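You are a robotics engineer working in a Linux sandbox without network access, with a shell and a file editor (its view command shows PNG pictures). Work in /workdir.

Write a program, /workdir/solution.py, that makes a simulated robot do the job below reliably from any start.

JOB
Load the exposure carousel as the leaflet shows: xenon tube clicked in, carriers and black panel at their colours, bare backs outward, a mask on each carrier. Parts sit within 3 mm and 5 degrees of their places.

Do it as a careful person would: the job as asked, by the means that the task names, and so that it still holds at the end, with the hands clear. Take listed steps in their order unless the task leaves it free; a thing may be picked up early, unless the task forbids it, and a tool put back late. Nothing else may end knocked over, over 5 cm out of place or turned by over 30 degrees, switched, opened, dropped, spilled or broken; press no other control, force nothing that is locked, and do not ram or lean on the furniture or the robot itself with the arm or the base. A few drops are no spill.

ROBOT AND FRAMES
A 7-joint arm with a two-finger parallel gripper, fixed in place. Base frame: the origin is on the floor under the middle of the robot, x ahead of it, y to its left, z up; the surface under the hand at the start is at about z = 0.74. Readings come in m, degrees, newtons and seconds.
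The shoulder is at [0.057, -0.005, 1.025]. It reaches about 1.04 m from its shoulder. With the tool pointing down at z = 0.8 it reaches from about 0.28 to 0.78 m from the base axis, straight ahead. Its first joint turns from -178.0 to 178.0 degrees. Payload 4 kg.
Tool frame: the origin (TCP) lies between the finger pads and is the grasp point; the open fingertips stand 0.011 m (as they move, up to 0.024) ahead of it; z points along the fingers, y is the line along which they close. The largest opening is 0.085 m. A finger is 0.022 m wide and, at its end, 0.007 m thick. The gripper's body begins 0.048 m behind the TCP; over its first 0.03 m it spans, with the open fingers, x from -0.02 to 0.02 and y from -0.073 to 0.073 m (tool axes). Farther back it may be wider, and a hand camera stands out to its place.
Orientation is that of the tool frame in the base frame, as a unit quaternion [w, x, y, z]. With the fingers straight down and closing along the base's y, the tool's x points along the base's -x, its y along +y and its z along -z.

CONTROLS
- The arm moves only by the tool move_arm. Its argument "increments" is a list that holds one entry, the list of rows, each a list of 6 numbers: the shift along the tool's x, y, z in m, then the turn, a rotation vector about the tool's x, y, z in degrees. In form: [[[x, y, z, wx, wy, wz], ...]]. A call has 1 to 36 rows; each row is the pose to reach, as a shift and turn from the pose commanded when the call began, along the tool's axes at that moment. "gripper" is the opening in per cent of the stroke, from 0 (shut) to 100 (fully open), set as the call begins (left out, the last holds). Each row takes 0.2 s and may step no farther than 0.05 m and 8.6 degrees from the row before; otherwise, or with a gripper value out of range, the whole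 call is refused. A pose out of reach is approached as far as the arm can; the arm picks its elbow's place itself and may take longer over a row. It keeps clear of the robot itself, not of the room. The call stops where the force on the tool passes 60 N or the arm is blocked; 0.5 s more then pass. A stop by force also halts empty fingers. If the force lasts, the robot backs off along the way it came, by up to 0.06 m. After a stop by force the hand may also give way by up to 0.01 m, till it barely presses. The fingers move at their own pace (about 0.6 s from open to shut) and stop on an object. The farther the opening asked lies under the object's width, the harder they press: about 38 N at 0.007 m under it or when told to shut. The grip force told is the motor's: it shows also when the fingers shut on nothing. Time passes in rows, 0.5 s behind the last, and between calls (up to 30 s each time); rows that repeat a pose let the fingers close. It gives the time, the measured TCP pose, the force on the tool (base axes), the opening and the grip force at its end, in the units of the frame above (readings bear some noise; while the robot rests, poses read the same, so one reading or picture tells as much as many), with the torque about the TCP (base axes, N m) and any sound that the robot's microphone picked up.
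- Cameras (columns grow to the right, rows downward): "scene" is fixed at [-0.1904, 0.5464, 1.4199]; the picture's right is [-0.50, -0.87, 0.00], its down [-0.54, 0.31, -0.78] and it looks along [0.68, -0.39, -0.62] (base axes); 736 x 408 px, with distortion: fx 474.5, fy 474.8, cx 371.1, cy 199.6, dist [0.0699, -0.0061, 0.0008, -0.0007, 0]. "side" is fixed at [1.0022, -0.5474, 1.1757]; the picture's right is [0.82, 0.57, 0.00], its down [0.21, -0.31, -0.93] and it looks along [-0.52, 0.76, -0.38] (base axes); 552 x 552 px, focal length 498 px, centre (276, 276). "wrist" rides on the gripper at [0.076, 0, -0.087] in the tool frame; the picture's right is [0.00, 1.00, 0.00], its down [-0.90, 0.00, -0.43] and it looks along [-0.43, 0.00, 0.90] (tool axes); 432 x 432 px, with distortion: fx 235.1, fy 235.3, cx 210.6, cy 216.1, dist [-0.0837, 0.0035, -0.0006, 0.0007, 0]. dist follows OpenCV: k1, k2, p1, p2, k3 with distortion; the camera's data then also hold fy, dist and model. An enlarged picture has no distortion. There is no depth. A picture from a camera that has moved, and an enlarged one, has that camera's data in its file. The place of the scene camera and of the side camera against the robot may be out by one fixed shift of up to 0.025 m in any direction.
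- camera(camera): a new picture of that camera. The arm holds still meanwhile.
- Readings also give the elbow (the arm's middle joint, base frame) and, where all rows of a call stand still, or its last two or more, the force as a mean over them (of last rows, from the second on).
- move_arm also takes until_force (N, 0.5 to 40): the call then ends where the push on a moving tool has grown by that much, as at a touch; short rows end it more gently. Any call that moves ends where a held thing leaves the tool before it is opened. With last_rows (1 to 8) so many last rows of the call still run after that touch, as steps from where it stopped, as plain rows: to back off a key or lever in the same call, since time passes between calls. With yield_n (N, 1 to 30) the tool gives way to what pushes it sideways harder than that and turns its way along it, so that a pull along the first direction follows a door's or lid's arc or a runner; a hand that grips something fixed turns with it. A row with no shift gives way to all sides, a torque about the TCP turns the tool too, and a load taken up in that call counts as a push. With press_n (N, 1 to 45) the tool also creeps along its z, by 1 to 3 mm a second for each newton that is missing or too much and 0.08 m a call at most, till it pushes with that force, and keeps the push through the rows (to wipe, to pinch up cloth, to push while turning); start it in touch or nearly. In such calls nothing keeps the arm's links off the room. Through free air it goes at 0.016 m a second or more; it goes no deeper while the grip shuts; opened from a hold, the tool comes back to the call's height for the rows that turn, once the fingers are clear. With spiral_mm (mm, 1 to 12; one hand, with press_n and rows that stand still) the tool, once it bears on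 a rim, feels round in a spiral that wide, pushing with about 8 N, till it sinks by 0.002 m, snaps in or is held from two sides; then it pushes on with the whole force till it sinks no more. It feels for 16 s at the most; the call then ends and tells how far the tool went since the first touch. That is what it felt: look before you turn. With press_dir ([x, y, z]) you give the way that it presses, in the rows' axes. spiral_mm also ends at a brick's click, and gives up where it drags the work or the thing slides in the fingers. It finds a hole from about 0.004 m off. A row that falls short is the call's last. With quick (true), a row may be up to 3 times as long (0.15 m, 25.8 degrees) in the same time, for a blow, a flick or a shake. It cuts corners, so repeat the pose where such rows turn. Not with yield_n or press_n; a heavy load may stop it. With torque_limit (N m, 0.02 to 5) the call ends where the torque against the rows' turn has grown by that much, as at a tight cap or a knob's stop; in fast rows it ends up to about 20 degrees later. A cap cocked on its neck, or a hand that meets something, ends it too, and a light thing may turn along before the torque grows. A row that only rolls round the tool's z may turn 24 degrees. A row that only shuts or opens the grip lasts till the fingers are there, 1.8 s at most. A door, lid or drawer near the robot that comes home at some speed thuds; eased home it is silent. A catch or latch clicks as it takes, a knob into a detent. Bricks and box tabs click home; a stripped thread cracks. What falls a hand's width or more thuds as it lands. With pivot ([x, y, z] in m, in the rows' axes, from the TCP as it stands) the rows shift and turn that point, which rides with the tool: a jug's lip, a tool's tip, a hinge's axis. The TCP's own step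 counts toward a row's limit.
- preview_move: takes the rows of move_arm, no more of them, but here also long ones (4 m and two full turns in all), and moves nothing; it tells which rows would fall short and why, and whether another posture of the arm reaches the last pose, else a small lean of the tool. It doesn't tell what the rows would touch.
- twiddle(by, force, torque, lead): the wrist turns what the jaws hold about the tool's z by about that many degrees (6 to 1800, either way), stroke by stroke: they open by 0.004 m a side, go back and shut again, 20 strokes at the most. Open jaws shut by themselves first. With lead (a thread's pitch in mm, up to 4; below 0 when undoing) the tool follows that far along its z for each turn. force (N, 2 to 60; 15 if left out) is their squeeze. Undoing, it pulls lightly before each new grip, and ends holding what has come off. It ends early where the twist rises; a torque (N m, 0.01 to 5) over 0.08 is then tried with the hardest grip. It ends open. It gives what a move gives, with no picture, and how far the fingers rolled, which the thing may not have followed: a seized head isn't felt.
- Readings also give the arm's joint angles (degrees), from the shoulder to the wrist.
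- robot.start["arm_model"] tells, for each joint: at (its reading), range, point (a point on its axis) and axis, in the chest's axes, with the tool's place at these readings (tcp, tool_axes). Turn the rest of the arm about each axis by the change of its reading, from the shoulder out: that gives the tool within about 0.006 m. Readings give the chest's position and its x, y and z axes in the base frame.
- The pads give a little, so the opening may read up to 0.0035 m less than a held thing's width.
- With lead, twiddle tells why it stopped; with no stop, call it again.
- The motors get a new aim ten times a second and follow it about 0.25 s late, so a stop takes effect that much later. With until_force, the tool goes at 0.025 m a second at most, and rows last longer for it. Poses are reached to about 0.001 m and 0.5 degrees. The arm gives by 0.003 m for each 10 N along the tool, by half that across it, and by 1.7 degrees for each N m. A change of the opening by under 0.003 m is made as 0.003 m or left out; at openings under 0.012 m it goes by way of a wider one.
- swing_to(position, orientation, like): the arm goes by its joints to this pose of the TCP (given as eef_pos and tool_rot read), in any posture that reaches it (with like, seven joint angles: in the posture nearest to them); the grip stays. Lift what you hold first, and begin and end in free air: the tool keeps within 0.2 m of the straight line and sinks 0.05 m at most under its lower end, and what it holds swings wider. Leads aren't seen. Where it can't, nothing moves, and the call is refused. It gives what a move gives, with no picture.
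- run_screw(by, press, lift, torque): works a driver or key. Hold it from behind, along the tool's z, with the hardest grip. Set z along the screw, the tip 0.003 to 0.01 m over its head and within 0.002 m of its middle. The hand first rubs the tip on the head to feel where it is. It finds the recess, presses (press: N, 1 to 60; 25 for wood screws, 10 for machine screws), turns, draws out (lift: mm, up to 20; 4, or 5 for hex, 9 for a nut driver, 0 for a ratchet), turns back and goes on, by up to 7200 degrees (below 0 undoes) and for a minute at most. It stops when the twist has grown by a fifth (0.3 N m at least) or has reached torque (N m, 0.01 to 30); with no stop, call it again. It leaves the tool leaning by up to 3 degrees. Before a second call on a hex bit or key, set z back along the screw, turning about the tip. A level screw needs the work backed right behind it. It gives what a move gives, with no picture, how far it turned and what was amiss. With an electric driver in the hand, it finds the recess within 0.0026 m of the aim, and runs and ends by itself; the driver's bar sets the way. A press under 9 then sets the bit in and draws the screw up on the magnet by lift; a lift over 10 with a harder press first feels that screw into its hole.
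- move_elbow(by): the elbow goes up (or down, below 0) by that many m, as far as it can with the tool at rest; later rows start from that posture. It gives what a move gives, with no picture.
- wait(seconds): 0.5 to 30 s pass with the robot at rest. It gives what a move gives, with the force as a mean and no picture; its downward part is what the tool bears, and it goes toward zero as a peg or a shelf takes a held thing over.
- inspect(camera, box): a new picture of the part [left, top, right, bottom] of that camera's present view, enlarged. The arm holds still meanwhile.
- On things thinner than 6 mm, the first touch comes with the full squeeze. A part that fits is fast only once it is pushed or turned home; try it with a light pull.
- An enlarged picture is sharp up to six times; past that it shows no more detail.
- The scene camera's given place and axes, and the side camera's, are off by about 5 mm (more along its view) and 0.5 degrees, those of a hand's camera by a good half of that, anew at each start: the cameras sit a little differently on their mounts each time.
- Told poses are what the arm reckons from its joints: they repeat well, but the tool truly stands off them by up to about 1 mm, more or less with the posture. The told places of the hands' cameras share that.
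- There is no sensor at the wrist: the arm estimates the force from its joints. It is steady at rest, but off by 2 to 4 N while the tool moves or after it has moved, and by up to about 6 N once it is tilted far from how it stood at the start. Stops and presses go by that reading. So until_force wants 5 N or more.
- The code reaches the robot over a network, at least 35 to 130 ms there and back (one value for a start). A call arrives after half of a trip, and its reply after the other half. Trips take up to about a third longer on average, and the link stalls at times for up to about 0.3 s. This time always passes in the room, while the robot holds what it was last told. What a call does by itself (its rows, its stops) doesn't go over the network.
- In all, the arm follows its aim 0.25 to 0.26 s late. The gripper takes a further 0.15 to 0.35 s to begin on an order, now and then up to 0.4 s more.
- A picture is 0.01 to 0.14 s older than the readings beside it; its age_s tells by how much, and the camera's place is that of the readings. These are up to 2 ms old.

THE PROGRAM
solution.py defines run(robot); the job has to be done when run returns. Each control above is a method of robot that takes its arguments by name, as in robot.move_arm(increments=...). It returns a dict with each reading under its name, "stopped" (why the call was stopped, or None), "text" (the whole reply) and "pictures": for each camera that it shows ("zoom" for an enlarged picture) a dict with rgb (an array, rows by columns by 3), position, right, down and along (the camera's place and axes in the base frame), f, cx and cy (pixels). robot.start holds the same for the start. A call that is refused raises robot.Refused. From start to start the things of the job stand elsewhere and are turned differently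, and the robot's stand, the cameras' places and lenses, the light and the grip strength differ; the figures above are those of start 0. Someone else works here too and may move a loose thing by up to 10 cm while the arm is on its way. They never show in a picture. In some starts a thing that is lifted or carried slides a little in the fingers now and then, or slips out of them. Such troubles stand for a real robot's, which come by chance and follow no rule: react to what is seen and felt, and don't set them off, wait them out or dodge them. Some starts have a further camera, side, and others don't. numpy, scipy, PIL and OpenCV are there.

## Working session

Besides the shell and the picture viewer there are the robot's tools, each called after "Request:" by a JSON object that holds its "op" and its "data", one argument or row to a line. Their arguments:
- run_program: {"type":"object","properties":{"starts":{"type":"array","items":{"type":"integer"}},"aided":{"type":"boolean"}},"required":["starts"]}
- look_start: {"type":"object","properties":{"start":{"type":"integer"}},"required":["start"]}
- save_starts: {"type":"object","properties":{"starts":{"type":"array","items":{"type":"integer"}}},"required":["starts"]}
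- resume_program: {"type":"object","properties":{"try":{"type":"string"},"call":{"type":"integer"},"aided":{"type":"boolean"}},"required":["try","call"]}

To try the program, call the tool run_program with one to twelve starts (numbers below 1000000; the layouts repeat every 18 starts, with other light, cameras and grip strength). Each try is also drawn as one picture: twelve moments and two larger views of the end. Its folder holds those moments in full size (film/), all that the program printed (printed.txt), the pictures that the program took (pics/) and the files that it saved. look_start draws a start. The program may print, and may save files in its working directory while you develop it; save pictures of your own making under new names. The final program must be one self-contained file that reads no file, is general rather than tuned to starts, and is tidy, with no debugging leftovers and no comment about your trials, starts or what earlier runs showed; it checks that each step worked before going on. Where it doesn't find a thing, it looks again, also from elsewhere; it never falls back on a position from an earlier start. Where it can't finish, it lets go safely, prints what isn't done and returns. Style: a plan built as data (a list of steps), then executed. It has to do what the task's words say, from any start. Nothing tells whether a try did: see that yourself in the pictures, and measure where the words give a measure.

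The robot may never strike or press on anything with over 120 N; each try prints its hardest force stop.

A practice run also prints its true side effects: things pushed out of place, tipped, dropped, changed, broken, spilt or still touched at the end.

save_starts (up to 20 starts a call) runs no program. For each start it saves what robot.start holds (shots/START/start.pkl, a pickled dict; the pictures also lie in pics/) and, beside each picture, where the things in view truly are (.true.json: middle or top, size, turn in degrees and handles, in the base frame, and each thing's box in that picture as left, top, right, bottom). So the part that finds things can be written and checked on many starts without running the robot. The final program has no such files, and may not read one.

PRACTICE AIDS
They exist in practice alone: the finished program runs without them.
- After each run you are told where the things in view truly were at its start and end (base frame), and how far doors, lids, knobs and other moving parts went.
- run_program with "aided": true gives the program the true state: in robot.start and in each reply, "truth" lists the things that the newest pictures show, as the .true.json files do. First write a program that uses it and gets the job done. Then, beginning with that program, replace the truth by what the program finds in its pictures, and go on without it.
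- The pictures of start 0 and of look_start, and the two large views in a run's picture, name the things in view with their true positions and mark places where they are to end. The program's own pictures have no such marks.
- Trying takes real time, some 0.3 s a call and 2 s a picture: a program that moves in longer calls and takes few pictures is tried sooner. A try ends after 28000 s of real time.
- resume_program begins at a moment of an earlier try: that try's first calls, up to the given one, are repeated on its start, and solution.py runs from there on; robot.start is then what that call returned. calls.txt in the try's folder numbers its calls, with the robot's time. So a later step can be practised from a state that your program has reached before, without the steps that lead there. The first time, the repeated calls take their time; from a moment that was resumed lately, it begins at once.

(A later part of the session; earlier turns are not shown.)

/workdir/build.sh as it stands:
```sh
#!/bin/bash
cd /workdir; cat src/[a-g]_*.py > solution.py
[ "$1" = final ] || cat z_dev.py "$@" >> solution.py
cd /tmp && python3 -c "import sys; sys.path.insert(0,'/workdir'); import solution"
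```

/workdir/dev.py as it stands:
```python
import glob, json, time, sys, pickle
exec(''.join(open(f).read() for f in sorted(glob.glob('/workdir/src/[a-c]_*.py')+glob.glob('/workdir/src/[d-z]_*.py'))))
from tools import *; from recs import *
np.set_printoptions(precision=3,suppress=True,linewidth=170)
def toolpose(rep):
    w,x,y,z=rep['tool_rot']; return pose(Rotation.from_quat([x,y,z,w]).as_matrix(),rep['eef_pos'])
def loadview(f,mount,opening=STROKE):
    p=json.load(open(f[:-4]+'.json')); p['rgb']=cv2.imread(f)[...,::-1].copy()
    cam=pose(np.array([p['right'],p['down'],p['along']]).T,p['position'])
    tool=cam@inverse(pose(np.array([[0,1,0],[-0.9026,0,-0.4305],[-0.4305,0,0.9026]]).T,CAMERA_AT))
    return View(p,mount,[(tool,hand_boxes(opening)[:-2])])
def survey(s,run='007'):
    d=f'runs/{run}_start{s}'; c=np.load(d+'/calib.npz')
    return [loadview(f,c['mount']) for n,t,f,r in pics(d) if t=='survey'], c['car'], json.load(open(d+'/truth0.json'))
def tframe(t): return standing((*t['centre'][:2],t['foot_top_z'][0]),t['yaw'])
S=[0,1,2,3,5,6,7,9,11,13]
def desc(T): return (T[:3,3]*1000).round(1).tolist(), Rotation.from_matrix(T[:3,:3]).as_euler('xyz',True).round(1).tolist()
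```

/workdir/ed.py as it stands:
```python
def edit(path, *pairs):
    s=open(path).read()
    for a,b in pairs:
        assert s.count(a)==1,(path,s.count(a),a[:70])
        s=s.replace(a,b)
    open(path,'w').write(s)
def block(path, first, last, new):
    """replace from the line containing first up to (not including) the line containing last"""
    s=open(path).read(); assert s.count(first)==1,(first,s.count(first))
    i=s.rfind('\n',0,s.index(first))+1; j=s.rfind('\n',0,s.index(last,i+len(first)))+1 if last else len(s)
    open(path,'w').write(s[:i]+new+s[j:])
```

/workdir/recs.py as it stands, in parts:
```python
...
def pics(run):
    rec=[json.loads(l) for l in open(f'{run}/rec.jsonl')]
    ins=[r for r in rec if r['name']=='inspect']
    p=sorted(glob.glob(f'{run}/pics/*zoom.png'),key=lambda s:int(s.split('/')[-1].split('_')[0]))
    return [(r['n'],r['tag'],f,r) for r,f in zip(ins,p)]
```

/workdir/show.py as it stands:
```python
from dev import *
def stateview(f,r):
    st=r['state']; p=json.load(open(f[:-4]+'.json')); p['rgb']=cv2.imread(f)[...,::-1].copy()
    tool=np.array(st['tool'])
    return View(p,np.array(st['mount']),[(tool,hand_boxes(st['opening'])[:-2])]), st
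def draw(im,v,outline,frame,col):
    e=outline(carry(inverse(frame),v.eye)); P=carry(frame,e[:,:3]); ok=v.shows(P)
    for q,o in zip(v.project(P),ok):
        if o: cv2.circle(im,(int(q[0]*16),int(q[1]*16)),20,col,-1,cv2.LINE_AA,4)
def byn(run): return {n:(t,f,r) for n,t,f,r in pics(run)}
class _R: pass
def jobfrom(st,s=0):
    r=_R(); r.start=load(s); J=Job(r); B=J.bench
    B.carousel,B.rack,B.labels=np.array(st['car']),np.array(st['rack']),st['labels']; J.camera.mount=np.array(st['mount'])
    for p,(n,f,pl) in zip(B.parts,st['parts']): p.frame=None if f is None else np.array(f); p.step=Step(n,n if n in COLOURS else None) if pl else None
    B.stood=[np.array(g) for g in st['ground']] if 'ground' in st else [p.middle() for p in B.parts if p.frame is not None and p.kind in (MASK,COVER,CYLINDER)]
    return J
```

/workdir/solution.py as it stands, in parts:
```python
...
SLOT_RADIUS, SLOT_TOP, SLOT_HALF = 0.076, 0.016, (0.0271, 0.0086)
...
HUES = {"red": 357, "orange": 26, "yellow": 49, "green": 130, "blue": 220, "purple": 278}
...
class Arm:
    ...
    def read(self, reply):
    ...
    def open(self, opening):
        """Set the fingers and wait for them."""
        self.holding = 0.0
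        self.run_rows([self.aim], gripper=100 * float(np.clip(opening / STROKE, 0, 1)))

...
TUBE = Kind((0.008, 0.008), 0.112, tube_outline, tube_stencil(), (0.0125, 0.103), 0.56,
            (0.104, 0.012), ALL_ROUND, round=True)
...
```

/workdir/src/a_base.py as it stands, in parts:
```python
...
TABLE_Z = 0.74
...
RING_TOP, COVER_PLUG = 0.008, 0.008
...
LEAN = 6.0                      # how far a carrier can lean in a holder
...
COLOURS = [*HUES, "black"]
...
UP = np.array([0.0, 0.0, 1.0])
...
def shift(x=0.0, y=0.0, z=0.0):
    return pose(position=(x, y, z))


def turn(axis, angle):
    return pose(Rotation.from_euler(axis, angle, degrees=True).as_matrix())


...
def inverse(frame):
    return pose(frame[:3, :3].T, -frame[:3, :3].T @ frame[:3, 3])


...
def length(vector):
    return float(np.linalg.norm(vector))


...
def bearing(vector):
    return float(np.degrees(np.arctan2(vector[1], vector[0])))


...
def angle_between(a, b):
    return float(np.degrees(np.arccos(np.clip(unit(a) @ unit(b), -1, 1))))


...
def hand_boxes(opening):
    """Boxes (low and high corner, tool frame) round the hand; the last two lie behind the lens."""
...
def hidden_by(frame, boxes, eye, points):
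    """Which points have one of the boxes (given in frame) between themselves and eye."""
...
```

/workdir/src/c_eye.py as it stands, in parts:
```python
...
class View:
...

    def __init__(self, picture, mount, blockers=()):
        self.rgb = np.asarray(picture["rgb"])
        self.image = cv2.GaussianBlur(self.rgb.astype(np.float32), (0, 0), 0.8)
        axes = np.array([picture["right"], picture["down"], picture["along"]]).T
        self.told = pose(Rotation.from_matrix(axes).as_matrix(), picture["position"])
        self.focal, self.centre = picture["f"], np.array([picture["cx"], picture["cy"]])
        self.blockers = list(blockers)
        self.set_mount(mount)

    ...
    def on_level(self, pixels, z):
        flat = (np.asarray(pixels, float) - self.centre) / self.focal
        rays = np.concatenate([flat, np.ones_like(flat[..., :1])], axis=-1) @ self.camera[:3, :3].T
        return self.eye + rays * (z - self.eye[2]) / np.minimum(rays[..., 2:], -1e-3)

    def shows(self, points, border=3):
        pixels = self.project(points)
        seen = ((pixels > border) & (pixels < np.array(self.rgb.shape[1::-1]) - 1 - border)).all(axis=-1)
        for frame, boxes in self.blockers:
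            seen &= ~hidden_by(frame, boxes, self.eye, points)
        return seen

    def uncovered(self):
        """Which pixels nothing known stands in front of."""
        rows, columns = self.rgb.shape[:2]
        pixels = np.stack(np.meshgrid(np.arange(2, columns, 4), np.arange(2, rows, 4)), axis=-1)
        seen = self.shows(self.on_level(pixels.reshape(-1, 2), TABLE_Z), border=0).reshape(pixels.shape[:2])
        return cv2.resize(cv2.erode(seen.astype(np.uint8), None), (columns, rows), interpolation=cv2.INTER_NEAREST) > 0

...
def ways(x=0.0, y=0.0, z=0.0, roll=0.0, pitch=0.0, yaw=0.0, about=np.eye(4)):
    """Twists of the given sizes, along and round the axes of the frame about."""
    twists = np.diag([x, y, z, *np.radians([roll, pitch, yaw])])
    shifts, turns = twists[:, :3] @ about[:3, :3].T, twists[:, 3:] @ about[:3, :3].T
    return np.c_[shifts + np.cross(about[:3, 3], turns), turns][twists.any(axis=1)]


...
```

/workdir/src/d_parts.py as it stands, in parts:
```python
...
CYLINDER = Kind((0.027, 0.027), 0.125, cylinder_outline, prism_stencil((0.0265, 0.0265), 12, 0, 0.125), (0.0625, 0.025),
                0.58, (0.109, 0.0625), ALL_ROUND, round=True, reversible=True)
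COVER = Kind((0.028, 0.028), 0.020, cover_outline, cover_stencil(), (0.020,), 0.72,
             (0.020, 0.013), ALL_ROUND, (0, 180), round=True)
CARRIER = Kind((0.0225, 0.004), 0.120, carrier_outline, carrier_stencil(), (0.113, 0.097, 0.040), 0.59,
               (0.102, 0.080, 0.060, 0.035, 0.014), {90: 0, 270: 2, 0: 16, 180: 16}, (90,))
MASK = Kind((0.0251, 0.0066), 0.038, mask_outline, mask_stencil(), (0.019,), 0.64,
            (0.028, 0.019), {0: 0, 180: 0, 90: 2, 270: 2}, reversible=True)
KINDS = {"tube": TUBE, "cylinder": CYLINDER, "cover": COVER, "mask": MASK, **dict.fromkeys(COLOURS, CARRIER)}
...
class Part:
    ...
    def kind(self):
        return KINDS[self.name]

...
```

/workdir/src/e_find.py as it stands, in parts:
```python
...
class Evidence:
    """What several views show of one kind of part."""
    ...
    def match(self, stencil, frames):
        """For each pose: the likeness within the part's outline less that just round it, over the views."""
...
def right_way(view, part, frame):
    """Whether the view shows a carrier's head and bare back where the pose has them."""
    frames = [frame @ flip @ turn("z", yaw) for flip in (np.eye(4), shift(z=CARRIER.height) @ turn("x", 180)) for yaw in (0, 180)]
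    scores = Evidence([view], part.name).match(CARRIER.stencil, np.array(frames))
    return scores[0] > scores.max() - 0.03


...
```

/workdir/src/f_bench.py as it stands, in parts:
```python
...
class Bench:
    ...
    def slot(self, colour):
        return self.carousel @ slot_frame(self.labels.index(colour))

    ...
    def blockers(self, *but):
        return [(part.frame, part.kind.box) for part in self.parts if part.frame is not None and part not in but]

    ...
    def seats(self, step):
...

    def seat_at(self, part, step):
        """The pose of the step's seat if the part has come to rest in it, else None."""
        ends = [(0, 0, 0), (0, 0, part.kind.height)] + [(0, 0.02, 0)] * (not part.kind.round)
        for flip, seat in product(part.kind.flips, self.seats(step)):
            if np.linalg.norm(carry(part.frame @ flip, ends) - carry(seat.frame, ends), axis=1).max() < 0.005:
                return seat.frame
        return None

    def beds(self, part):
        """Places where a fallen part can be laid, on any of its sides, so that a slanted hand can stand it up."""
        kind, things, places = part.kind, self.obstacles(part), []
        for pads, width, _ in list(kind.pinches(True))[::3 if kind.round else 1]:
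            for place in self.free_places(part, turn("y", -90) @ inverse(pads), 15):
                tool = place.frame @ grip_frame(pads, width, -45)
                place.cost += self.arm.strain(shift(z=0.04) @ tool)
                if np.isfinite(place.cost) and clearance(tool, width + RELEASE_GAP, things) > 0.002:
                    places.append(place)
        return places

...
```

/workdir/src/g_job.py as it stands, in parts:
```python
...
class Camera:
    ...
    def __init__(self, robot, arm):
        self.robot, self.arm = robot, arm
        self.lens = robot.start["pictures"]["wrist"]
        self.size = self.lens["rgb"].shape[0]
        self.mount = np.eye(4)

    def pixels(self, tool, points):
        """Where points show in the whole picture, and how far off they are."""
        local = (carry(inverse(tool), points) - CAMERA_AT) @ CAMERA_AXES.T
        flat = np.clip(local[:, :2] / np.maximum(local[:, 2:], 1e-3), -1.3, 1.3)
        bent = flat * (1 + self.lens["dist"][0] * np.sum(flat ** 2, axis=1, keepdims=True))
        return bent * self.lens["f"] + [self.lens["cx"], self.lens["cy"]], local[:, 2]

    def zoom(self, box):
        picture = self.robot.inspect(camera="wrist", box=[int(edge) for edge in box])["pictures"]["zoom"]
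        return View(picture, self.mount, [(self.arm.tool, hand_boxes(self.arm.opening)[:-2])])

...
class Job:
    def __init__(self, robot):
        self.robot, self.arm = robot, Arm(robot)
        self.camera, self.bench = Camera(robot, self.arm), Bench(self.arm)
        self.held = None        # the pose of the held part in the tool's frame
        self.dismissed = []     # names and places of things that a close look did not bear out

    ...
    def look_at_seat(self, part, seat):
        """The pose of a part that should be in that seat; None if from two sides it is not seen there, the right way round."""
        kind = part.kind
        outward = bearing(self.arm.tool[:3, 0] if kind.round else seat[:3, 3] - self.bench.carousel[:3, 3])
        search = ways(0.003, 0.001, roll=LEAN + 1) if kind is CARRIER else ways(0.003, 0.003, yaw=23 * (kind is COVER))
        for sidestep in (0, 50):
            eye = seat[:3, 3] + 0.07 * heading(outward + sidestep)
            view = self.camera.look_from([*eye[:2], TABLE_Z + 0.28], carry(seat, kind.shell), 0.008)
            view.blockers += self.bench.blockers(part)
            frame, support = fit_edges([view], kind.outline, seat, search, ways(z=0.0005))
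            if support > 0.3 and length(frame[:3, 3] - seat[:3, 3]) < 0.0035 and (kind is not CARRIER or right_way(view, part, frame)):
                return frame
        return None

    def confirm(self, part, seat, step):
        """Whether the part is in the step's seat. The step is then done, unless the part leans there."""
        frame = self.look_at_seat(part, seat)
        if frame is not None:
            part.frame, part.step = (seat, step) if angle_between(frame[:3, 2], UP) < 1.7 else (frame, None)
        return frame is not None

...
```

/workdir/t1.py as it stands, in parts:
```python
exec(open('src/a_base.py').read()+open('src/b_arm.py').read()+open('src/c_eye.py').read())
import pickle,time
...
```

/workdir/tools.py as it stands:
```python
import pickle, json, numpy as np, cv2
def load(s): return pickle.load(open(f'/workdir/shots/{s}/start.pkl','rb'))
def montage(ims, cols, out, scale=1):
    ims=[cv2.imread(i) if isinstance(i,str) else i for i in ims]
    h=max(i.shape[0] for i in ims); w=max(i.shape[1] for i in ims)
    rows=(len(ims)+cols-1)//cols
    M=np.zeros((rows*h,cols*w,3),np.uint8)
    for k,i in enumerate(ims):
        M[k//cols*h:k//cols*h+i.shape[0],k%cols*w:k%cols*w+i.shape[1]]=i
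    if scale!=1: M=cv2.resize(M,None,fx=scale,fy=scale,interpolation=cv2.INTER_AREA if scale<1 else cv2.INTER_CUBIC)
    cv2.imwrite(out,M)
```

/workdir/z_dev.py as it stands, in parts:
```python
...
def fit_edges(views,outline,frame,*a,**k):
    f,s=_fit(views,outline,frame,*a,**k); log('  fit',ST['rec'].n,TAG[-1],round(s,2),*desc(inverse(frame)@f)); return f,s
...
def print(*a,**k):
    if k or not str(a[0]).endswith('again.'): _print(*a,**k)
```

```bash
cd /workdir; sed -n 140,250p src/e_find.py; cat > t47.py <<'E'
from show import *
from collections import defaultdict
D=defaultdict(list)
def test(J,v0,name,seat):
    B=J.bench; kind=KINDS[name]; v=v0()
    but=[p for p in B.parts if p.frame is not None and p.kind is kind and length(p.frame[:3,3]-seat[:3,3])<0.01]
    v.blockers+=B.blockers(*but)
    search = ways(0.003, 0.001, roll=LEAN + 1) if kind is CARRIER else ways(0.003, 0.003, yaw=23 * (kind is COVER))
    g,s=fit_edges([v],lambda e:(lambda x:x[x[:,2]>0.019])(kind.outline(e)),seat,search,ways(z=0.0005))
    return round(s,2),round(1000*length(g[:3,3]-seat[:3,3]),1)
for run in sorted(glob.glob('runs/01[345]_*')):
    for n,t,f,r in pics(run):
        if not t.endswith('sits_right'): continue
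        a=t.split('/')[0].split('>'); tag=(run[5:8]+'_'+run[14:],n)
        if a[0] not in KINDS: continue
        J=jobfrom(r['state']); B=J.bench; v0=lambda:stateview(f,r)[0]; cov=B.carousel@shift(z=CYLINDER.height-COVER_PLUG)
        if a[0]=='tube': D['tube+'].append(test(J,v0,'tube',B.carousel)+tag); D['cyl-'].append(test(J,v0,'cylinder',B.carousel)+tag)
        if a[0]=='cylinder': D['cyl+'].append(test(J,v0,'cylinder',B.carousel)+tag); D['cov-'].append(test(J,v0,'cover',cov)+tag)
        if a[0]=='cover': D['cov+'].append(test(J,v0,'cover',cov)+tag)
        if a[0] in COLOURS: D['car+'].append(test(J,v0,a[0],B.slot(a[0]))+tag)
        if a[0]=='mask': D['carm+'].append(test(J,v0,a[1],B.slot(a[1]))+tag)
for k,v in D.items(): print(k,len(v),sorted(v,reverse=k[-1]=='-')[:5],'far',sorted(v,key=lambda x:-x[1])[:2] if k[-1]=='+' else '')
E
python3 t47.py
```

```text
        young[:, :3, 3] = middles + steps[:, :3] - young[:, :3, :3] @ pivot
        tried = score(young).reshape(-1, brood)
        best = np.arange(len(frames)) * brood + tried.argmax(axis=1)
        better = tried.max(axis=1) > scores
        frames[better], scores[better] = young[best[better]], tried.max(axis=1)[better]
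    return frames, scores


def distinct(frames, scores, points, apart):
    """(score, pose) pairs, best first, without those that put the points close to where a better one has them."""
    places, kept = np.array([carry(frame, points).ravel() for frame in frames]), []
    for i in np.argsort(-scores):
        if (np.linalg.norm(places[kept] - places[i], axis=1) > apart).all():
            kept.append(i)
    return [(scores[i], frames[i]) for i in kept]


SLIDE = np.array([0.005, 0.005, 0, 0, 0, 0.3])
TUMBLE = np.array([0.004, 0.004, 0.004, 0.25, 0.25, 0.25])


def seek_standing(evidence, kind, centre, radius, floor):
    """Candidates for a part that stands on the given level."""
    def score(frames):
        return evidence.match(HEAD_STENCIL if kind is CARRIER else kind.stencil, frames)

    spots = evidence.blobs(centre, radius, [floor + kind.pivot[2]], 100)
    if not len(spots):
        return []
    if kind.round:
        ways_to_stand = np.array([standing(offset, yaw) for offset in lattice(0.013, 0.013, 0.003) for yaw in (0, 15, 30)])
    else:
        ways_to_stand = np.array([turn("z", yaw) @ shift(x) for yaw in range(0, 180, 15) for x in (-0.014, 0, 0.014)])
    frames = np.array([shift(*spot[:2], floor) @ ways_to_stand for spot in spots])
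    scores = np.array([score(row) for row in frames])
    best = np.argsort(-scores.max(axis=1))[:20, None]
    frames = frames[best, np.argsort(-scores[best[:, 0]], axis=1)[:, :3]].reshape(-1, 4, 4)
    return distinct(*climb(score, frames, kind.pivot, SLIDE / (1 + kind.round)), kind.pivot, 0.025)


def lookalikes(kind):
    """Changes of a pose that leave much of the part's look as it is: swings about its pivot, and turns end for end."""
    swings = [shift(*kind.pivot) @ turn("x", angle) @ shift(*-kind.pivot) for angle in range(0, 360, 6)]
    swaps = [shift(z=share * kind.height) @ turn("x", 180) for share in np.arange(0.7, 1.31, 0.05)]
    return np.array([change @ turn("z", angle) for change in swings + swaps for angle in (0, 90, 180)])


def refine(evidence, kind, frames):
    """Candidates from rough poses of a part that may lie any way."""
    middle, frames, ends = kind.height / 2 * UP, np.array(frames), kind.box[0] * (0, 1 - kind.round, 1)
    for blur, size, pivot, count in ((0.004, 1.0, kind.pivot, 40), (0.002, 0.6, kind.pivot, 30), (0.0015, 0.25, middle, 20),
                                     (0.001, 0.08, middle, 20)):
        found = distinct(*climb(lambda f: evidence.fits(kind, f, blur), frames, pivot, TUMBLE * size), ends, 0.006)[:count]
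        if size > 0.5:
            others = np.vstack([frame @ lookalikes(kind) for _, frame in found[:6]])
            found += distinct(others, evidence.fits(kind, others, blur), ends, 0.012)[:20]
        frames = np.array([frame for _, frame in found])
    return found


def seek_fallen(evidence, kind, centre, radius):
    """Rough poses of a part that may lie, lean or stand any way."""
    leans = [turn("x", a) @ turn("z", b) for a in (0, 25, 55, 75, 90, 105, 125) for b in ((0,) if kind.round else (0, 90, 180))]
    poses = np.array([turn("z", yaw) @ lean @ shift(z=-spot) for yaw in range(0, 360, 15) for lean in leans for spot in kind.spots])
    seeds = []
    for spot in evidence.blobs(centre, radius, TABLE_Z + np.arange(0.007, kind.height + 0.03, 0.012), 50):
        frames = shift(*spot) @ poses
        seeds += list(frames[np.argsort(-evidence.fits(kind, frames, 0.005))[:6]])
    spots = np.array([shift(*spot) for spot in lattice(radius, radius, 0.008) + [*centre[:2], TABLE_Z]])
    for rest in [turn("x", angle) for angle in kind.rests]:
        rest = shift(z=-carry(rest, kind.shell)[:, 2].min()) @ rest
        yaws = [0] if kind.round and abs(rest[2, 2]) > 0.5 else range(0, 180 if kind.reversible else 360, 12)
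        frames = np.array([spots @ turn("z", yaw) @ rest for yaw in yaws])
        scores = np.array([evidence.trace(kind.stencil, row, 0.004) for row in frames])
        seeds += list(frames.reshape(-1, 4, 4)[np.argsort(-scores.ravel())[:30]])
    return seeds


def right_way(view, part, frame):
    """Whether the view shows a carrier's head and bare back where the pose has them."""
    frames = [frame @ flip @ turn("z", yaw) for flip in (np.eye(4), shift(z=CARRIER.height) @ turn("x", 180)) for yaw in (0, 180)]
    scores = Evidence([view], part.name).match(CARRIER.stencil, np.array(frames))
    return scores[0] > scores.max() - 0.03


def tipped(views, part):
    """The pose of a carrier in a holder as the views show it: leaning to either side, upright, or else as it was."""
    upright = standing(part.frame[:3, 3], bearing(part.frame[:3, 0]))
    leans = np.arange(-8, 9, 2)
    scores = Evidence(views, part.name).match(HEAD_STENCIL, np.array([part.frame] + [upright @ turn("x", lean) for lean in leans]))
    if scores.max() < max(0.45, scores[0] + 0.15):
        return part.frame
    lean = leans[scores[1:].argmax()]
    return upright @ turn("x", np.sign(lean) * LEAN if abs(lean) > 3 else 0)


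def fit_rack(carriers):
    """The rack's pose from carriers that stand in it, or None."""
    found, places = on_plane([frame[:3, 3] for frame in carriers]), on_plane(RACK_PLACES)
    best, most = None, 3
    for frame, place, flip in product(carriers, places, (1, -1)):
        spin = flip * on_plane(frame[:3, 0])
        gaps = np.abs(on_plane(frame[:3, 3]) + spin * (places - place) - found[:, None])
        hit = gaps.min(axis=1) < 0.022
        if hit.sum() > most:
            (centre, spin), *_ = np.linalg.lstsq(np.vander(places[gaps.argmin(axis=1)[hit]], 2, True), found[hit], rcond=None)
            best, most = standing((centre.real, centre.imag, TABLE_Z + PLATE), np.degrees(np.angle(spin))), hit.sum()
    return best

tube+ 20 [(0.78, 0.6, '013_3', 150), (0.78, 0.8, '015_107', 81), (0.79, 0.3, '015_111', 82), (0.8, 0.3, '013_2', 72), (0.8, 0.4, '015_102', 94)] far [(0.83, 1.2, '015_100', 75), (0.83, 0.9, '015_104', 82)]
cyl- 20 [(0.24, 1.9, '013_12', 81), (0.23, 3.3, '013_8', 78), (0.2, 4.5, '013_10', 74), (0.2, 2.1, '013_14', 116), (0.19, 1.6, '015_106', 73)] far 
cyl+ 20 [(0.49, 0.3, '015_111', 119), (0.52, 0.2, '013_3', 178), (0.52, 0.3, '015_109', 106), (0.52, 0.4, '015_104', 116), (0.52, 0.7, '015_102', 128)] far [(0.63, 1.0, '013_10', 143), (0.57, 1.0, '013_8', 116)]
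cov- 20 [(0.31, 4.8, '013_12', 152), (0.28, 0.8, '013_5', 143), (0.27, 3.7, '013_14', 152), (0.27, 3.4, '015_108', 108), (0.27, 3.2, '015_100', 108)] far 
cov+ 20 [(0.4, 0.5, '015_104', 156), (0.41, 1.3, '015_111', 178), (0.42, 1.5, '015_105', 190), (0.43, 0.8, '015_102', 179), (0.43, 1.4, '015_110', 139)] far [(0.43, 2.1, '013_2', 218), (0.76, 1.7, '013_0', 283)]
car+ 154 [(0.22, 1.0, '013_12', 576), (0.28, 2.2, '013_12', 578), (0.49, 1.7, '015_102', 490), (0.53, 0.9, '013_5', 827), (0.54, 1.0, '015_103', 321)] far [(0.28, 2.2, '013_12', 578), (0.77, 2.0, '013_12', 308)]
carm+ 102 [(0.59, 1.4, '015_108', 658), (0.67, 0.5, '013_3', 1000), (0.69, 1.1, '015_111', 446), (0.7, 1.7, '013_2', 695), (0.7, 4.3, '015_108', 865)] far [(0.7, 4.3, '015_108', 865), (0.82, 2.4, '015_100', 403)]
```

```bash
cd /workdir; python3 - <<'E'
from ed import *
edit('src/g_job.py',
("""        kind = part.kind
        outward = bearing(""","""        def outline(eye):
            edges = kind.outline(eye)
            return edges[edges[:, 2] > 0.019]      # lower ones would be mistaken for those of the guide

        kind = part.kind
        outward = bearing("""),
("""            frame, support = fit_edges([view], kind.outline, seat, search, ways(z=0.0005))
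            if support > 0.3 and length(frame[:3, 3] - seat[:3, 3]) < 0.0035 and (kind is not CARRIER or right_way(view, part, frame)):
                return frame
""","""            frame, support = fit_edges([view], outline, seat, search, ways(z=0.0005))
            there = support > (0.47 if kind is MASK else 0.33) and length(frame[:3, 3] - seat[:3, 3]) < 0.0035
            if there and (kind is not CARRIER or right_way(view, part, frame)):
                return frame
"""))
E
grep -n "def recover" -A10 src/g_job.py
```

```text
465:    def recover(self, step):
466-        """Search for the step's lost parts. One may turn out to have dropped into its seat."""
467-        for part in self.bench.lost(step.part):
468-            self.search(part, step)
469-            seat = None if part.frame is None or part.kind is TUBE else self.bench.seat_at(part, step)
470-            if seat is not None:
471-                self.confirm(part, seat, step)
472-
473-    def perform(self, step):
474-        """Bring one part to its seat; after a mishap, look again and go on from what is there."""
475-        while self.bench.ready(step):
```

```bash
cd /workdir; cat > t48.py <<'E'
from show import *
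ims=[]
for run,n in (('015_start104',156),('015_start111',178),('013_start0',283),('013_start12',152),('013_start5',143),('015_start105',190)):
    t,f,r=byn('runs/'+run)[n]; J=jobfrom(r['state']); B=J.bench; v=stateview(f,r)[0]; seat=B.carousel@shift(z=CYLINDER.height-COVER_PLUG)
    v.blockers+=B.blockers(*[p for p in B.parts if p.kind is COVER])
    g,s=fit_edges([v],COVER.outline,seat,ways(0.003,0.003,yaw=23),ways(z=0.0005))
    im=cv2.imread(f); draw(im,v,COVER.outline,g,(0,0,255)); ims.append(im)
    print(round(s,2),(inverse(seat)@g)[:3,3].round(4),round(bearing((inverse(seat)@g)[:3,0])),Evidence([v],'cover').match(COVER.stencil,np.array([g@turn('z',a) for a in range(0,45,5)])).round(2))
montage(ims,3,'m1.png',0.8)
E
python3 t48.py
```

```text
0.4 [-0. -0. -0.] 7 [0. 0. 0. 0. 0. 0. 0. 0. 0.]
0.41 [ 0.001  0.    -0.   ] 8 [0. 0. 0. 0. 0. 0. 0. 0. 0.]
0.76 [ 0.001  0.002 -0.   ] 16 [0. 0. 0. 0. 0. 0. 0. 0. 0.]
0.31 [ 0.004 -0.003  0.   ] -4 [0. 0. 0. 0. 0. 0. 0. 0. 0.]
0.28 [ 0.001 -0.     0.   ] 20 [0. 0. 0. 0. 0. 0. 0. 0. 0.]
0.42 [ 0.001 -0.001  0.   ] -10 [0. 0. 0. 0. 0. 0. 0. 0. 0.]
```

View /workdir/m1.png

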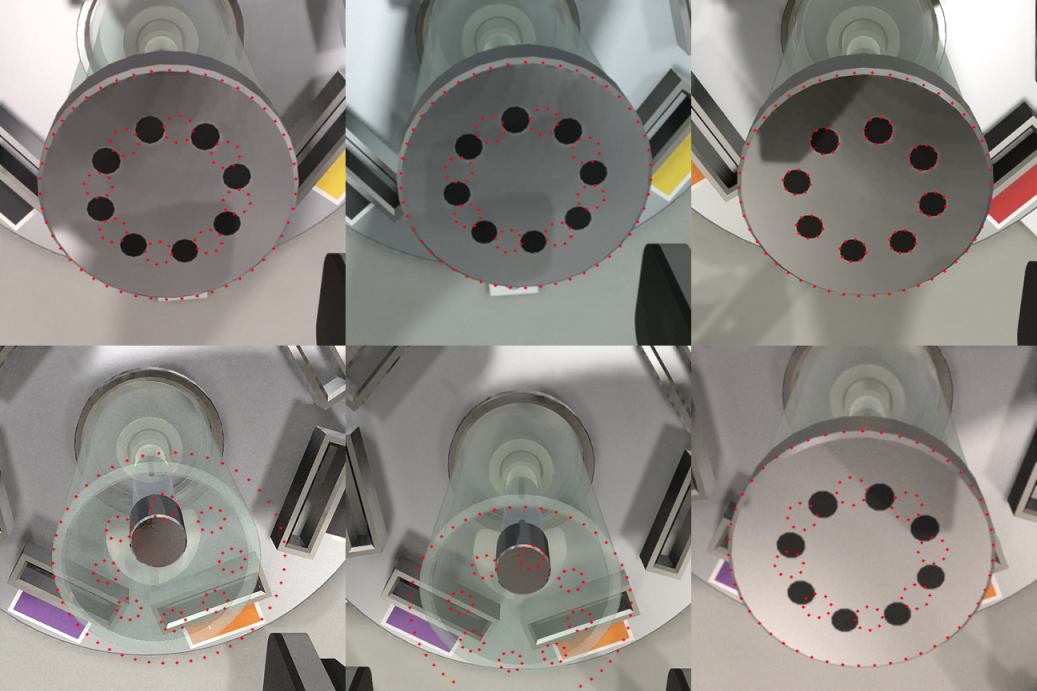

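```bash
cd /workdir; python3 - <<'E'
from ed import *
edit('src/g_job.py',
("""        search = ways(0.003, 0.001, roll=LEAN + 1) if kind is CARRIER else ways(0.003, 0.003, yaw=23 * (kind is COVER))
""","""        search = ways(0.003, 0.001, roll=LEAN + 1) if kind is CARRIER else ways(0.003, 0.003, yaw=5 * (kind is COVER))
        starts = [seat @ turn("z", yaw) for yaw in (range(0, 45, 9) if kind is COVER else [0])]
"""),
("""            frame, support = fit_edges([view], outline, seat, search, ways(z=0.0005))
            there = support > (0.47 if kind is MASK else 0.33) and""","""            frame, support = max((fit_edges([view], outline, start, search, ways(z=0.0005)) for start in starts), key=lambda fit: fit[1])
            there = support > (0.47 if kind in (MASK, COVER) else 0.33) and"""),
('''        """Search for the step's lost parts. One may turn out to have dropped into its seat."""
        for part in self.bench.lost(step.part):
            self.search(part, step)
            seat = None if part.frame is None or part.kind is TUBE else self.bench.seat_at(part, step)
            if seat is not None:
                self.confirm(part, seat, step)
''','''        """Search for the step's lost parts, unless one has dropped into its seat; a tube there would still lack its click."""
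        lost = self.bench.lost(step.part)
        if lost and (step.part == "tube" or not self.confirm(lost[-1], self.bench.seats(step)[0].frame, step)):
            for part in lost:
                self.search(part, step)
'''))
block('src/f_bench.py','    def seat_at(self','        return None\n\n','') if 0 else None
s=open('src/f_bench.py').read()
a=s.index('    def seat_at(self'); b=s.index('    def beds(self')
open('src/f_bench.py','w').write(s[:a]+s[b:])
E
./build.sh; cat > t47.py <<'E'
from show import *
from collections import defaultdict
D=defaultdict(list)
_f=fit_edges; S=[]
import solution
def fe(*a,**k):
    r=_f(*a,**k); S.append(r[1]); return r
solution.fit_edges=fe
def test(J,v0,name,seat):
    B=J.bench; kind=KINDS[name]; S.clear()
    P=[p for p in B.parts if p.frame is not None and p.name==name and length(p.frame[:3,3]-seat[:3,3])<0.01] or [p for p in B.parts if p.name==name]
    J.camera.look_from=lambda *a:v0()
    r=J.look_at_seat(P[0],seat)
    return round(max(S),2),r is not None
for run in sorted(glob.glob('runs/01[345]_*')):
    for n,t,f,r in pics(run):
        if not t.endswith('sits_right'): continue
        a=t.split('/')[0].split('>'); tag=(run[5:8]+'_'+run[14:],n)
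        if a[0] not in KINDS: continue
        J=jobfrom(r['state']); B=J.bench; v0=lambda:stateview(f,r)[0]; cov=B.carousel@shift(z=CYLINDER.height-COVER_PLUG)
        if a[0]=='tube': D['tube+'].append(test(J,v0,'tube',B.carousel)+tag); D['cyl-'].append(test(J,v0,'cylinder',B.carousel)+tag)
        if a[0]=='cylinder': D['cyl+'].append(test(J,v0,'cylinder',B.carousel)+tag); D['cov-'].append(test(J,v0,'cover',cov)+tag)
        if a[0]=='cover': D['cov+'].append(test(J,v0,'cover',cov)+tag)
        if a[0] in COLOURS: D['car+'].append(test(J,v0,a[0],B.slot(a[0]))+tag)
        if a[0] in HUES: D['mask-'].append(test(J,v0,'mask',B.slot(a[0])@shift(z=SLOT_TOP))+tag)
        if a[0]=='mask': D['mask+'].append(test(J,v0,'mask',B.slot(a[1])@shift(z=SLOT_TOP))+tag); D['carm+'].append(test(J,v0,a[1],B.slot(a[1]))+tag)
for k,v in D.items(): print(k,len(v),sum(x[1] for x in v),sorted(v,reverse=k[-1]=='-')[:3],[x for x in v if x[1]!=(k[-1]=='+')][:6])
E
python3 t47.py
```

```text
Traceback (most recent call last):
  File "/workdir/t47.py", line 21, in <module>
    if a[0]=='tube': D['tube+'].append(test(J,v0,'tube',B.carousel)+tag); D['cyl-'].append(test(J,v0,'cylinder',B.carousel)+tag)
                                       ~~~~^^^^^^^^^^^^^^^^^^^^^^^^
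  File "/workdir/t47.py", line 14, in test
    return round(max(S),2),r is not None
                 ~~~^^^
ValueError: max() iterable argument is empty
```

```bash
cd /workdir; head -12 dev.py
```

```text
import glob, json, time, sys, pickle
exec(''.join(open(f).read() for f in sorted(glob.glob('/workdir/src/[a-c]_*.py')+glob.glob('/workdir/src/[d-z]_*.py'))))
from tools import *; from recs import *
np.set_printoptions(precision=3,suppress=True,linewidth=170)
def toolpose(rep):
    w,x,y,z=rep['tool_rot']; return pose(Rotation.from_quat([x,y,z,w]).as_matrix(),rep['eef_pos'])
def loadview(f,mount,opening=STROKE):
    p=json.load(open(f[:-4]+'.json')); p['rgb']=cv2.imread(f)[...,::-1].copy()
    cam=pose(np.array([p['right'],p['down'],p['along']]).T,p['position'])
    tool=cam@inverse(pose(np.array([[0,1,0],[-0.9026,0,-0.4305],[-0.4305,0,0.9026]]).T,CAMERA_AT))
    return View(p,mount,[(tool,hand_boxes(opening)[:-2])])
def survey(s,run='007'):
```

```bash
cd /workdir; sed -i 's/^import solution$//; s/^solution.fit_edges=fe/Job.look_at_seat.__globals__["fit_edges"]=fe/' t47.py; python3 t47.py
```

```text
tube+ 20 20 [(0.78, True, '013_3', 150), (0.78, True, '015_107', 81), (0.79, True, '015_111', 82)] []
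cyl- 20 0 [(0.24, False, '013_12', 81), (0.23, False, '013_8', 78), (0.2, False, '013_14', 116)] []
cyl+ 20 20 [(0.49, True, '015_111', 119), (0.52, True, '013_3', 178), (0.52, True, '015_102', 128)] []
cov- 20 0 [(0.29, False, '013_5', 143), (0.28, False, '015_109', 106), (0.28, False, '013_8', 116)] []
cov+ 20 20 [(0.73, True, '015_105', 190), (0.73, True, '015_111', 178), (0.74, True, '013_2', 218)] []
car+ 154 32 [(0.22, False, '013_12', 576), (0.28, False, '013_12', 578), (0.49, False, '015_102', 490)] [(0.64, False, '013_0', 317), (0.68, False, '013_0', 432), (0.73, False, '013_0', 507), (0.64, False, '013_0', 614), (0.71, False, '013_0', 651), (0.77, False, '013_0', 758)]
mask- 130 0 [(0.52, False, '015_108', 256), (0.47, False, '015_109', 306), (0.47, False, '015_109', 205)] []
mask+ 102 101 [(0.33, False, '015_108', 865), (0.59, True, '013_2', 759), (0.61, True, '013_3', 1000)] [(0.33, False, '015_108', 865)]
carm+ 102 101 [(0.59, True, '015_108', 658), (0.67, True, '013_3', 1000), (0.69, True, '015_111', 446)] [(0.7, False, '015_108', 865)]
```

```bash
cd /workdir; cat > t48.py <<'E'
from show import *
ims=[]
for run,n in (('013_start0',317),('015_start102',490),('015_start108',256),('015_start109',306)):
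    t,f,r=byn('runs/'+run)[n]; J=jobfrom(r['state']); B=J.bench; v=stateview(f,r)[0]; c=t.split('>')[0]; seat=B.slot(c); p=[p for p in B.parts if p.name==c][0]
    print(t,(inverse(seat)@p.frame)[:3,3])
    for bl in (0,1):
        v=stateview(f,r)[0]
        if bl: v.blockers+=B.blockers(p)
        g,s=fit_edges([v],CARRIER.outline,seat,ways(0.003, 0.001, roll=LEAN + 1),ways(z=0.0005))
        frames = [g @ flip @ turn("z", yaw) for flip in (np.eye(4), shift(z=CARRIER.height) @ turn("x", 180)) for yaw in (0, 180)]
        print(round(s,2),Evidence([v], c).match(CARRIER.stencil, np.array(frames)), v.uncovered().mean())
        im=cv2.imread(f); im[~v.uncovered()]//=3; draw(im,v,CARRIER.outline,g,(0,0,255)); ims.append(im)
montage(ims,4,'m1.png',0.6)
E
python3 t48.py
```

```text
green>green/sits_right [-0.  0.  0.]
0.64 [0.5   0.192 0.    0.   ] 1.0
0.64 [0.    0.136 0.    0.   ] 0.8022119341563786
black>black/sits_right [-0.    -0.001  0.   ]
0.53 [0.4   0.143 0.092 0.131] 1.0
0.53 [0.    0.    0.105 0.128] 0.6526063100137174
yellow>yellow/sits_right [-0. -0.  0.]
0.7 [ 0.483  0.194  0.001 -0.02 ] 1.0
0.7 [ 0.481  0.193  0.001 -0.02 ] 0.7736625514403292
red>red/sits_right [ 0.001 -0.     0.   ]
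0.69 [0.483 0.204 0.033 0.044] 1.0
0.69 [0.    0.15  0.033 0.044] 0.6606652949245542
```

View /workdir/m1.png

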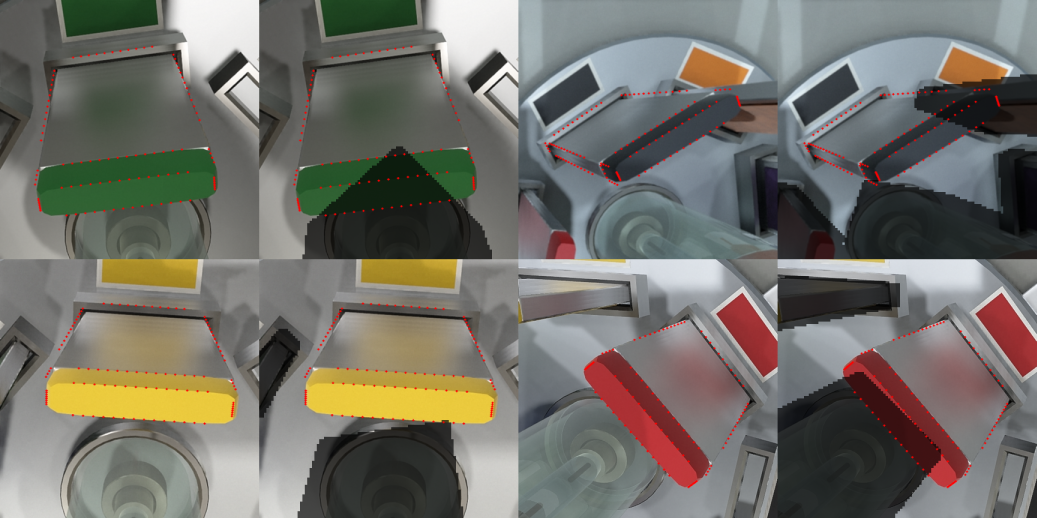

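```bash
cd /workdir; python3 - <<'E'
from ed import *
edit('src/c_eye.py',
('''    def __init__(self, picture, mount, blockers=()):''','''    def __init__(self, picture, mount, hand):'''),
('''        self.blockers = list(blockers)
''','''        self.hand, self.blockers = hand, [hand]
'''),
('''        """Which pixels nothing known stands in front of."""''','''        """Which pixels the hand leaves free."""'''),
('''        seen = self.shows(self.on_level(pixels.reshape(-1, 2), TABLE_Z), border=0).reshape(pixels.shape[:2])
''','''        seen = ~hidden_by(*self.hand, self.eye, self.on_level(pixels.reshape(-1, 2), TABLE_Z)).reshape(pixels.shape[:2])
'''))
edit('src/g_job.py',("[(self.arm.tool, hand_boxes(self.arm.opening)[:-2])])","(self.arm.tool, hand_boxes(self.arm.opening)[:-2]))"))
edit('show.py',("[(tool,hand_boxes(st['opening'])[:-2])])","(tool,hand_boxes(st['opening'])[:-2]))"))
edit('dev.py',("[(tool,hand_boxes(opening)[:-2])])","(tool,hand_boxes(opening)[:-2]))"))
E
./build.sh; python3 t47.py
```

```text
tube+ 20 20 [(0.78, True, '013_3', 150), (0.78, True, '015_107', 81), (0.79, True, '015_111', 82)] []
cyl- 20 0 [(0.24, False, '013_12', 81), (0.23, False, '013_8', 78), (0.2, False, '013_14', 116)] []
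cyl+ 20 20 [(0.49, True, '015_111', 119), (0.52, True, '013_3', 178), (0.52, True, '015_102', 128)] []
cov- 20 0 [(0.29, False, '013_5', 143), (0.28, False, '015_109', 106), (0.28, False, '013_8', 116)] []
cov+ 20 20 [(0.73, True, '015_105', 190), (0.73, True, '015_111', 178), (0.74, True, '013_2', 218)] []
car+ 154 151 [(0.22, False, '013_12', 576), (0.28, False, '013_12', 578), (0.49, True, '015_102', 490)] [(0.22, False, '013_12', 576), (0.28, False, '013_12', 578), (0.75, False, '015_100', 365)]
mask- 130 0 [(0.52, False, '015_108', 256), (0.47, False, '015_109', 306), (0.47, False, '015_109', 205)] []
mask+ 102 101 [(0.33, False, '015_108', 865), (0.59, True, '013_2', 759), (0.61, True, '013_3', 1000)] [(0.33, False, '015_108', 865)]
carm+ 102 66 [(0.59, True, '015_108', 658), (0.67, False, '013_3', 1000), (0.69, False, '015_111', 446)] [(0.74, False, '013_0', 859), (0.82, False, '013_0', 967), (0.75, False, '013_0', 1073), (0.76, False, '013_10', 990), (0.76, False, '013_10', 1139), (0.77, False, '013_10', 1216)]
```

```bash
cd /workdir; cat > t48.py <<'E'
from show import *
ims=[]
for run,n,k in (('015_start100',365,0),('013_start0',859,0),('013_start10',990,0),('015_start108',256,1),('015_start109',306,1),('015_start109',205,1)):
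    t,f,r=byn('runs/'+run)[n]; J=jobfrom(r['state']); B=J.bench; v=stateview(f,r)[0]; c=t.split('/')[0].split('>')[1]; seat=B.slot(c); p=[p for p in B.parts if p.name==c][0]
    im=cv2.imread(f)
    if k==0:
        v.blockers+=B.blockers(p)
        g,s=fit_edges([v],CARRIER.outline,seat,ways(0.003, 0.001, roll=LEAN + 1),ways(z=0.0005))
        frames = [g @ flip @ turn("z", yaw) for flip in (np.eye(4), shift(z=CARRIER.height) @ turn("x", 180)) for yaw in (0, 180)]
        print(c,round(s,2),Evidence([v], c).match(CARRIER.stencil, np.array(frames)), v.uncovered().mean()); draw(im,v,CARRIER.outline,g,(0,0,255))
    else:
        v.blockers+=B.blockers(); o=lambda e:(lambda x:x[x[:,2]>0.019])(MASK.outline(e)); seat=seat@shift(z=SLOT_TOP)
        g,s=fit_edges([v],o,seat,ways(0.003,0.003),ways(z=0.0005)); print(s,(inverse(seat)@g)[:3,3]); draw(im,v,o,g,(0,0,255))
    ims.append(im)
montage(ims,3,'m1.png',0.7)
E
python3 t48.py
```

```text
black 0.71 [0.185 0.06  0.013 0.04 ] 1.0
red 0.73 [0.    0.217 0.105 0.137] 1.0
red 0.75 [ 0.     0.183  0.016 -0.036] 1.0
0.520296775602824 [-0.001 -0.005 -0.   ]
0.4707874362925074 [ 0.002 -0.003  0.   ]
0.4715884175740761 [-0.001 -0.008 -0.   ]
```

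View /workdir/m1.png

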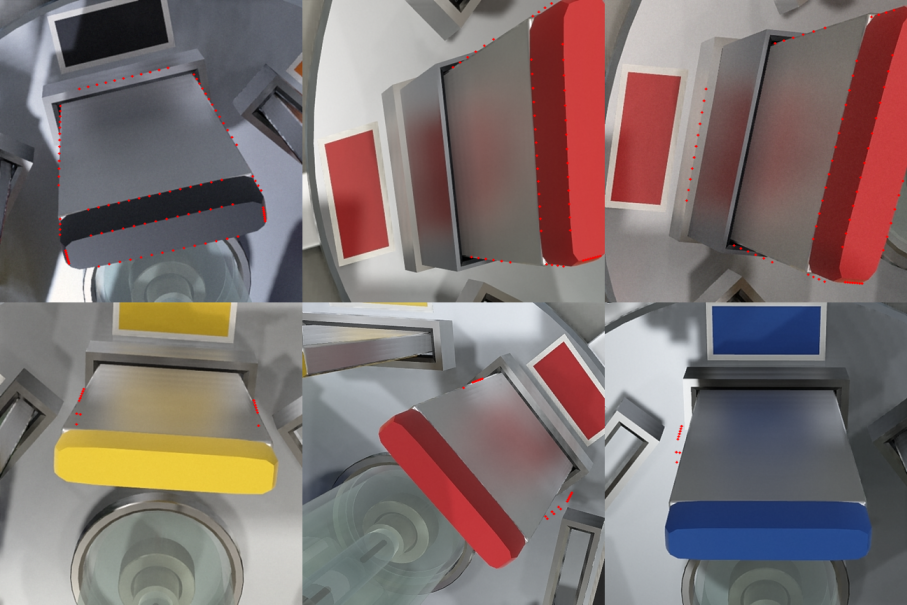

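```bash
cd /workdir; cat > t48.py <<'E'
from show import *
R=[]
for run in sorted(glob.glob('runs/01[345]_*')):
  for n,t,f,r in pics(run):
    c=t.split('>')[0]
    if not t.endswith('sits_right') or c not in COLOURS: continue
    J=jobfrom(r['state']); B=J.bench; v=stateview(f,r)[0]; seat=B.slot(c); p=[p for p in B.parts if p.name==c][0]
    v.blockers+=B.blockers(p); o=lambda e:(lambda x:x[x[:,2]>0.019])(CARRIER.outline(e))
    g,s=fit_edges([v],o,seat,ways(0.003, 0.001, roll=LEAN + 1),ways(z=0.0005))
    frames = [g @ flip @ turn("z", yaw) for flip in (np.eye(4), shift(z=CARRIER.height) @ turn("x", 180)) for yaw in (0, 180)]
    sc=Evidence([v], c).match(CARRIER.stencil, np.array(frames))
    R.append((run[5:8]+'_'+run[14:],n,c,round(s,2),round(angle_between(g[:3,2],UP),1),(1000*(inverse(seat)@g)[:3,3]).round(1).tolist(),round(sc[0]-sc[1:].max(),2)))
print([x for x in R if x[4]>1.2]); print(sorted(R,key=lambda x:x[-1])[:8])
E
python3 t48.py | sed 's/np.float64//g'
```

```text
[('013_12', 576, 'purple', 0.22, 2.6, [0.9, 0.5, 0.1], (0.0)), ('013_12', 578, 'purple', 0.28, 5.5, [-2.1, 0.8, 0.0], (0.0)), ('013_3', 463, 'yellow', 0.77, 5.7, [-0.2, -0.0, -0.1], (0.25)), ('013_3', 465, 'yellow', 0.58, 6.0, [0.4, 1.5, 0.2], (0.19)), ('013_5', 825, 'orange', 0.74, 3.9, [-0.1, 0.3, 0.1], (0.21)), ('013_5', 827, 'orange', 0.53, 4.4, [0.4, -0.8, 0.0], (0.18)), ('015_100', 203, 'blue', 0.8, 5.5, [0.8, 0.6, -0.2], (0.31)), ('015_102', 490, 'black', 0.49, 1.4, [-0.6, 1.6, -0.1], (0.22)), ('015_105', 226, 'green', 0.64, 5.2, [-0.0, -0.7, 0.1], (0.31)), ('015_105', 228, 'green', 0.61, 5.7, [0.8, -1.7, -0.0], (0.32)), ('015_108', 256, 'yellow', 0.72, 5.3, [-1.3, -0.6, 0.2], (0.29)), ('015_108', 258, 'yellow', 0.68, 5.7, [-0.7, -1.3, 0.0], (0.18)), ('015_111', 284, 'yellow', 0.7, 3.8,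 [0.0, 1.3, 0.1], (0.31))]
[('015_100', 365, 'black', 0.75, 0.0, [1.1, -0.8, -0.2], (-0.13)), ('013_12', 576, 'purple', 0.22, 2.6, [0.9, 0.5, 0.1], (0.0)), ('013_12', 578, 'purple', 0.28, 5.5, [-2.1, 0.8, 0.0], (0.0)), ('013_2', 557, 'black', 0.76, 0.4, [0.1, -0.6, -0.1], (0.03)), ('015_111', 414, 'black', 0.74, 0.1, [0.1, -0.5, 0.0], (0.04)), ('015_101', 383, 'black', 0.71, 0.3, [0.4, -0.8, -0.1], (0.06)), ('015_105', 439, 'black', 0.76, 0.2, [-0.4, -0.9, -0.1], (0.06)), ('015_108', 458, 'black', 0.73, 0.3, [0.1, -0.9, -0.1], (0.1))]
```

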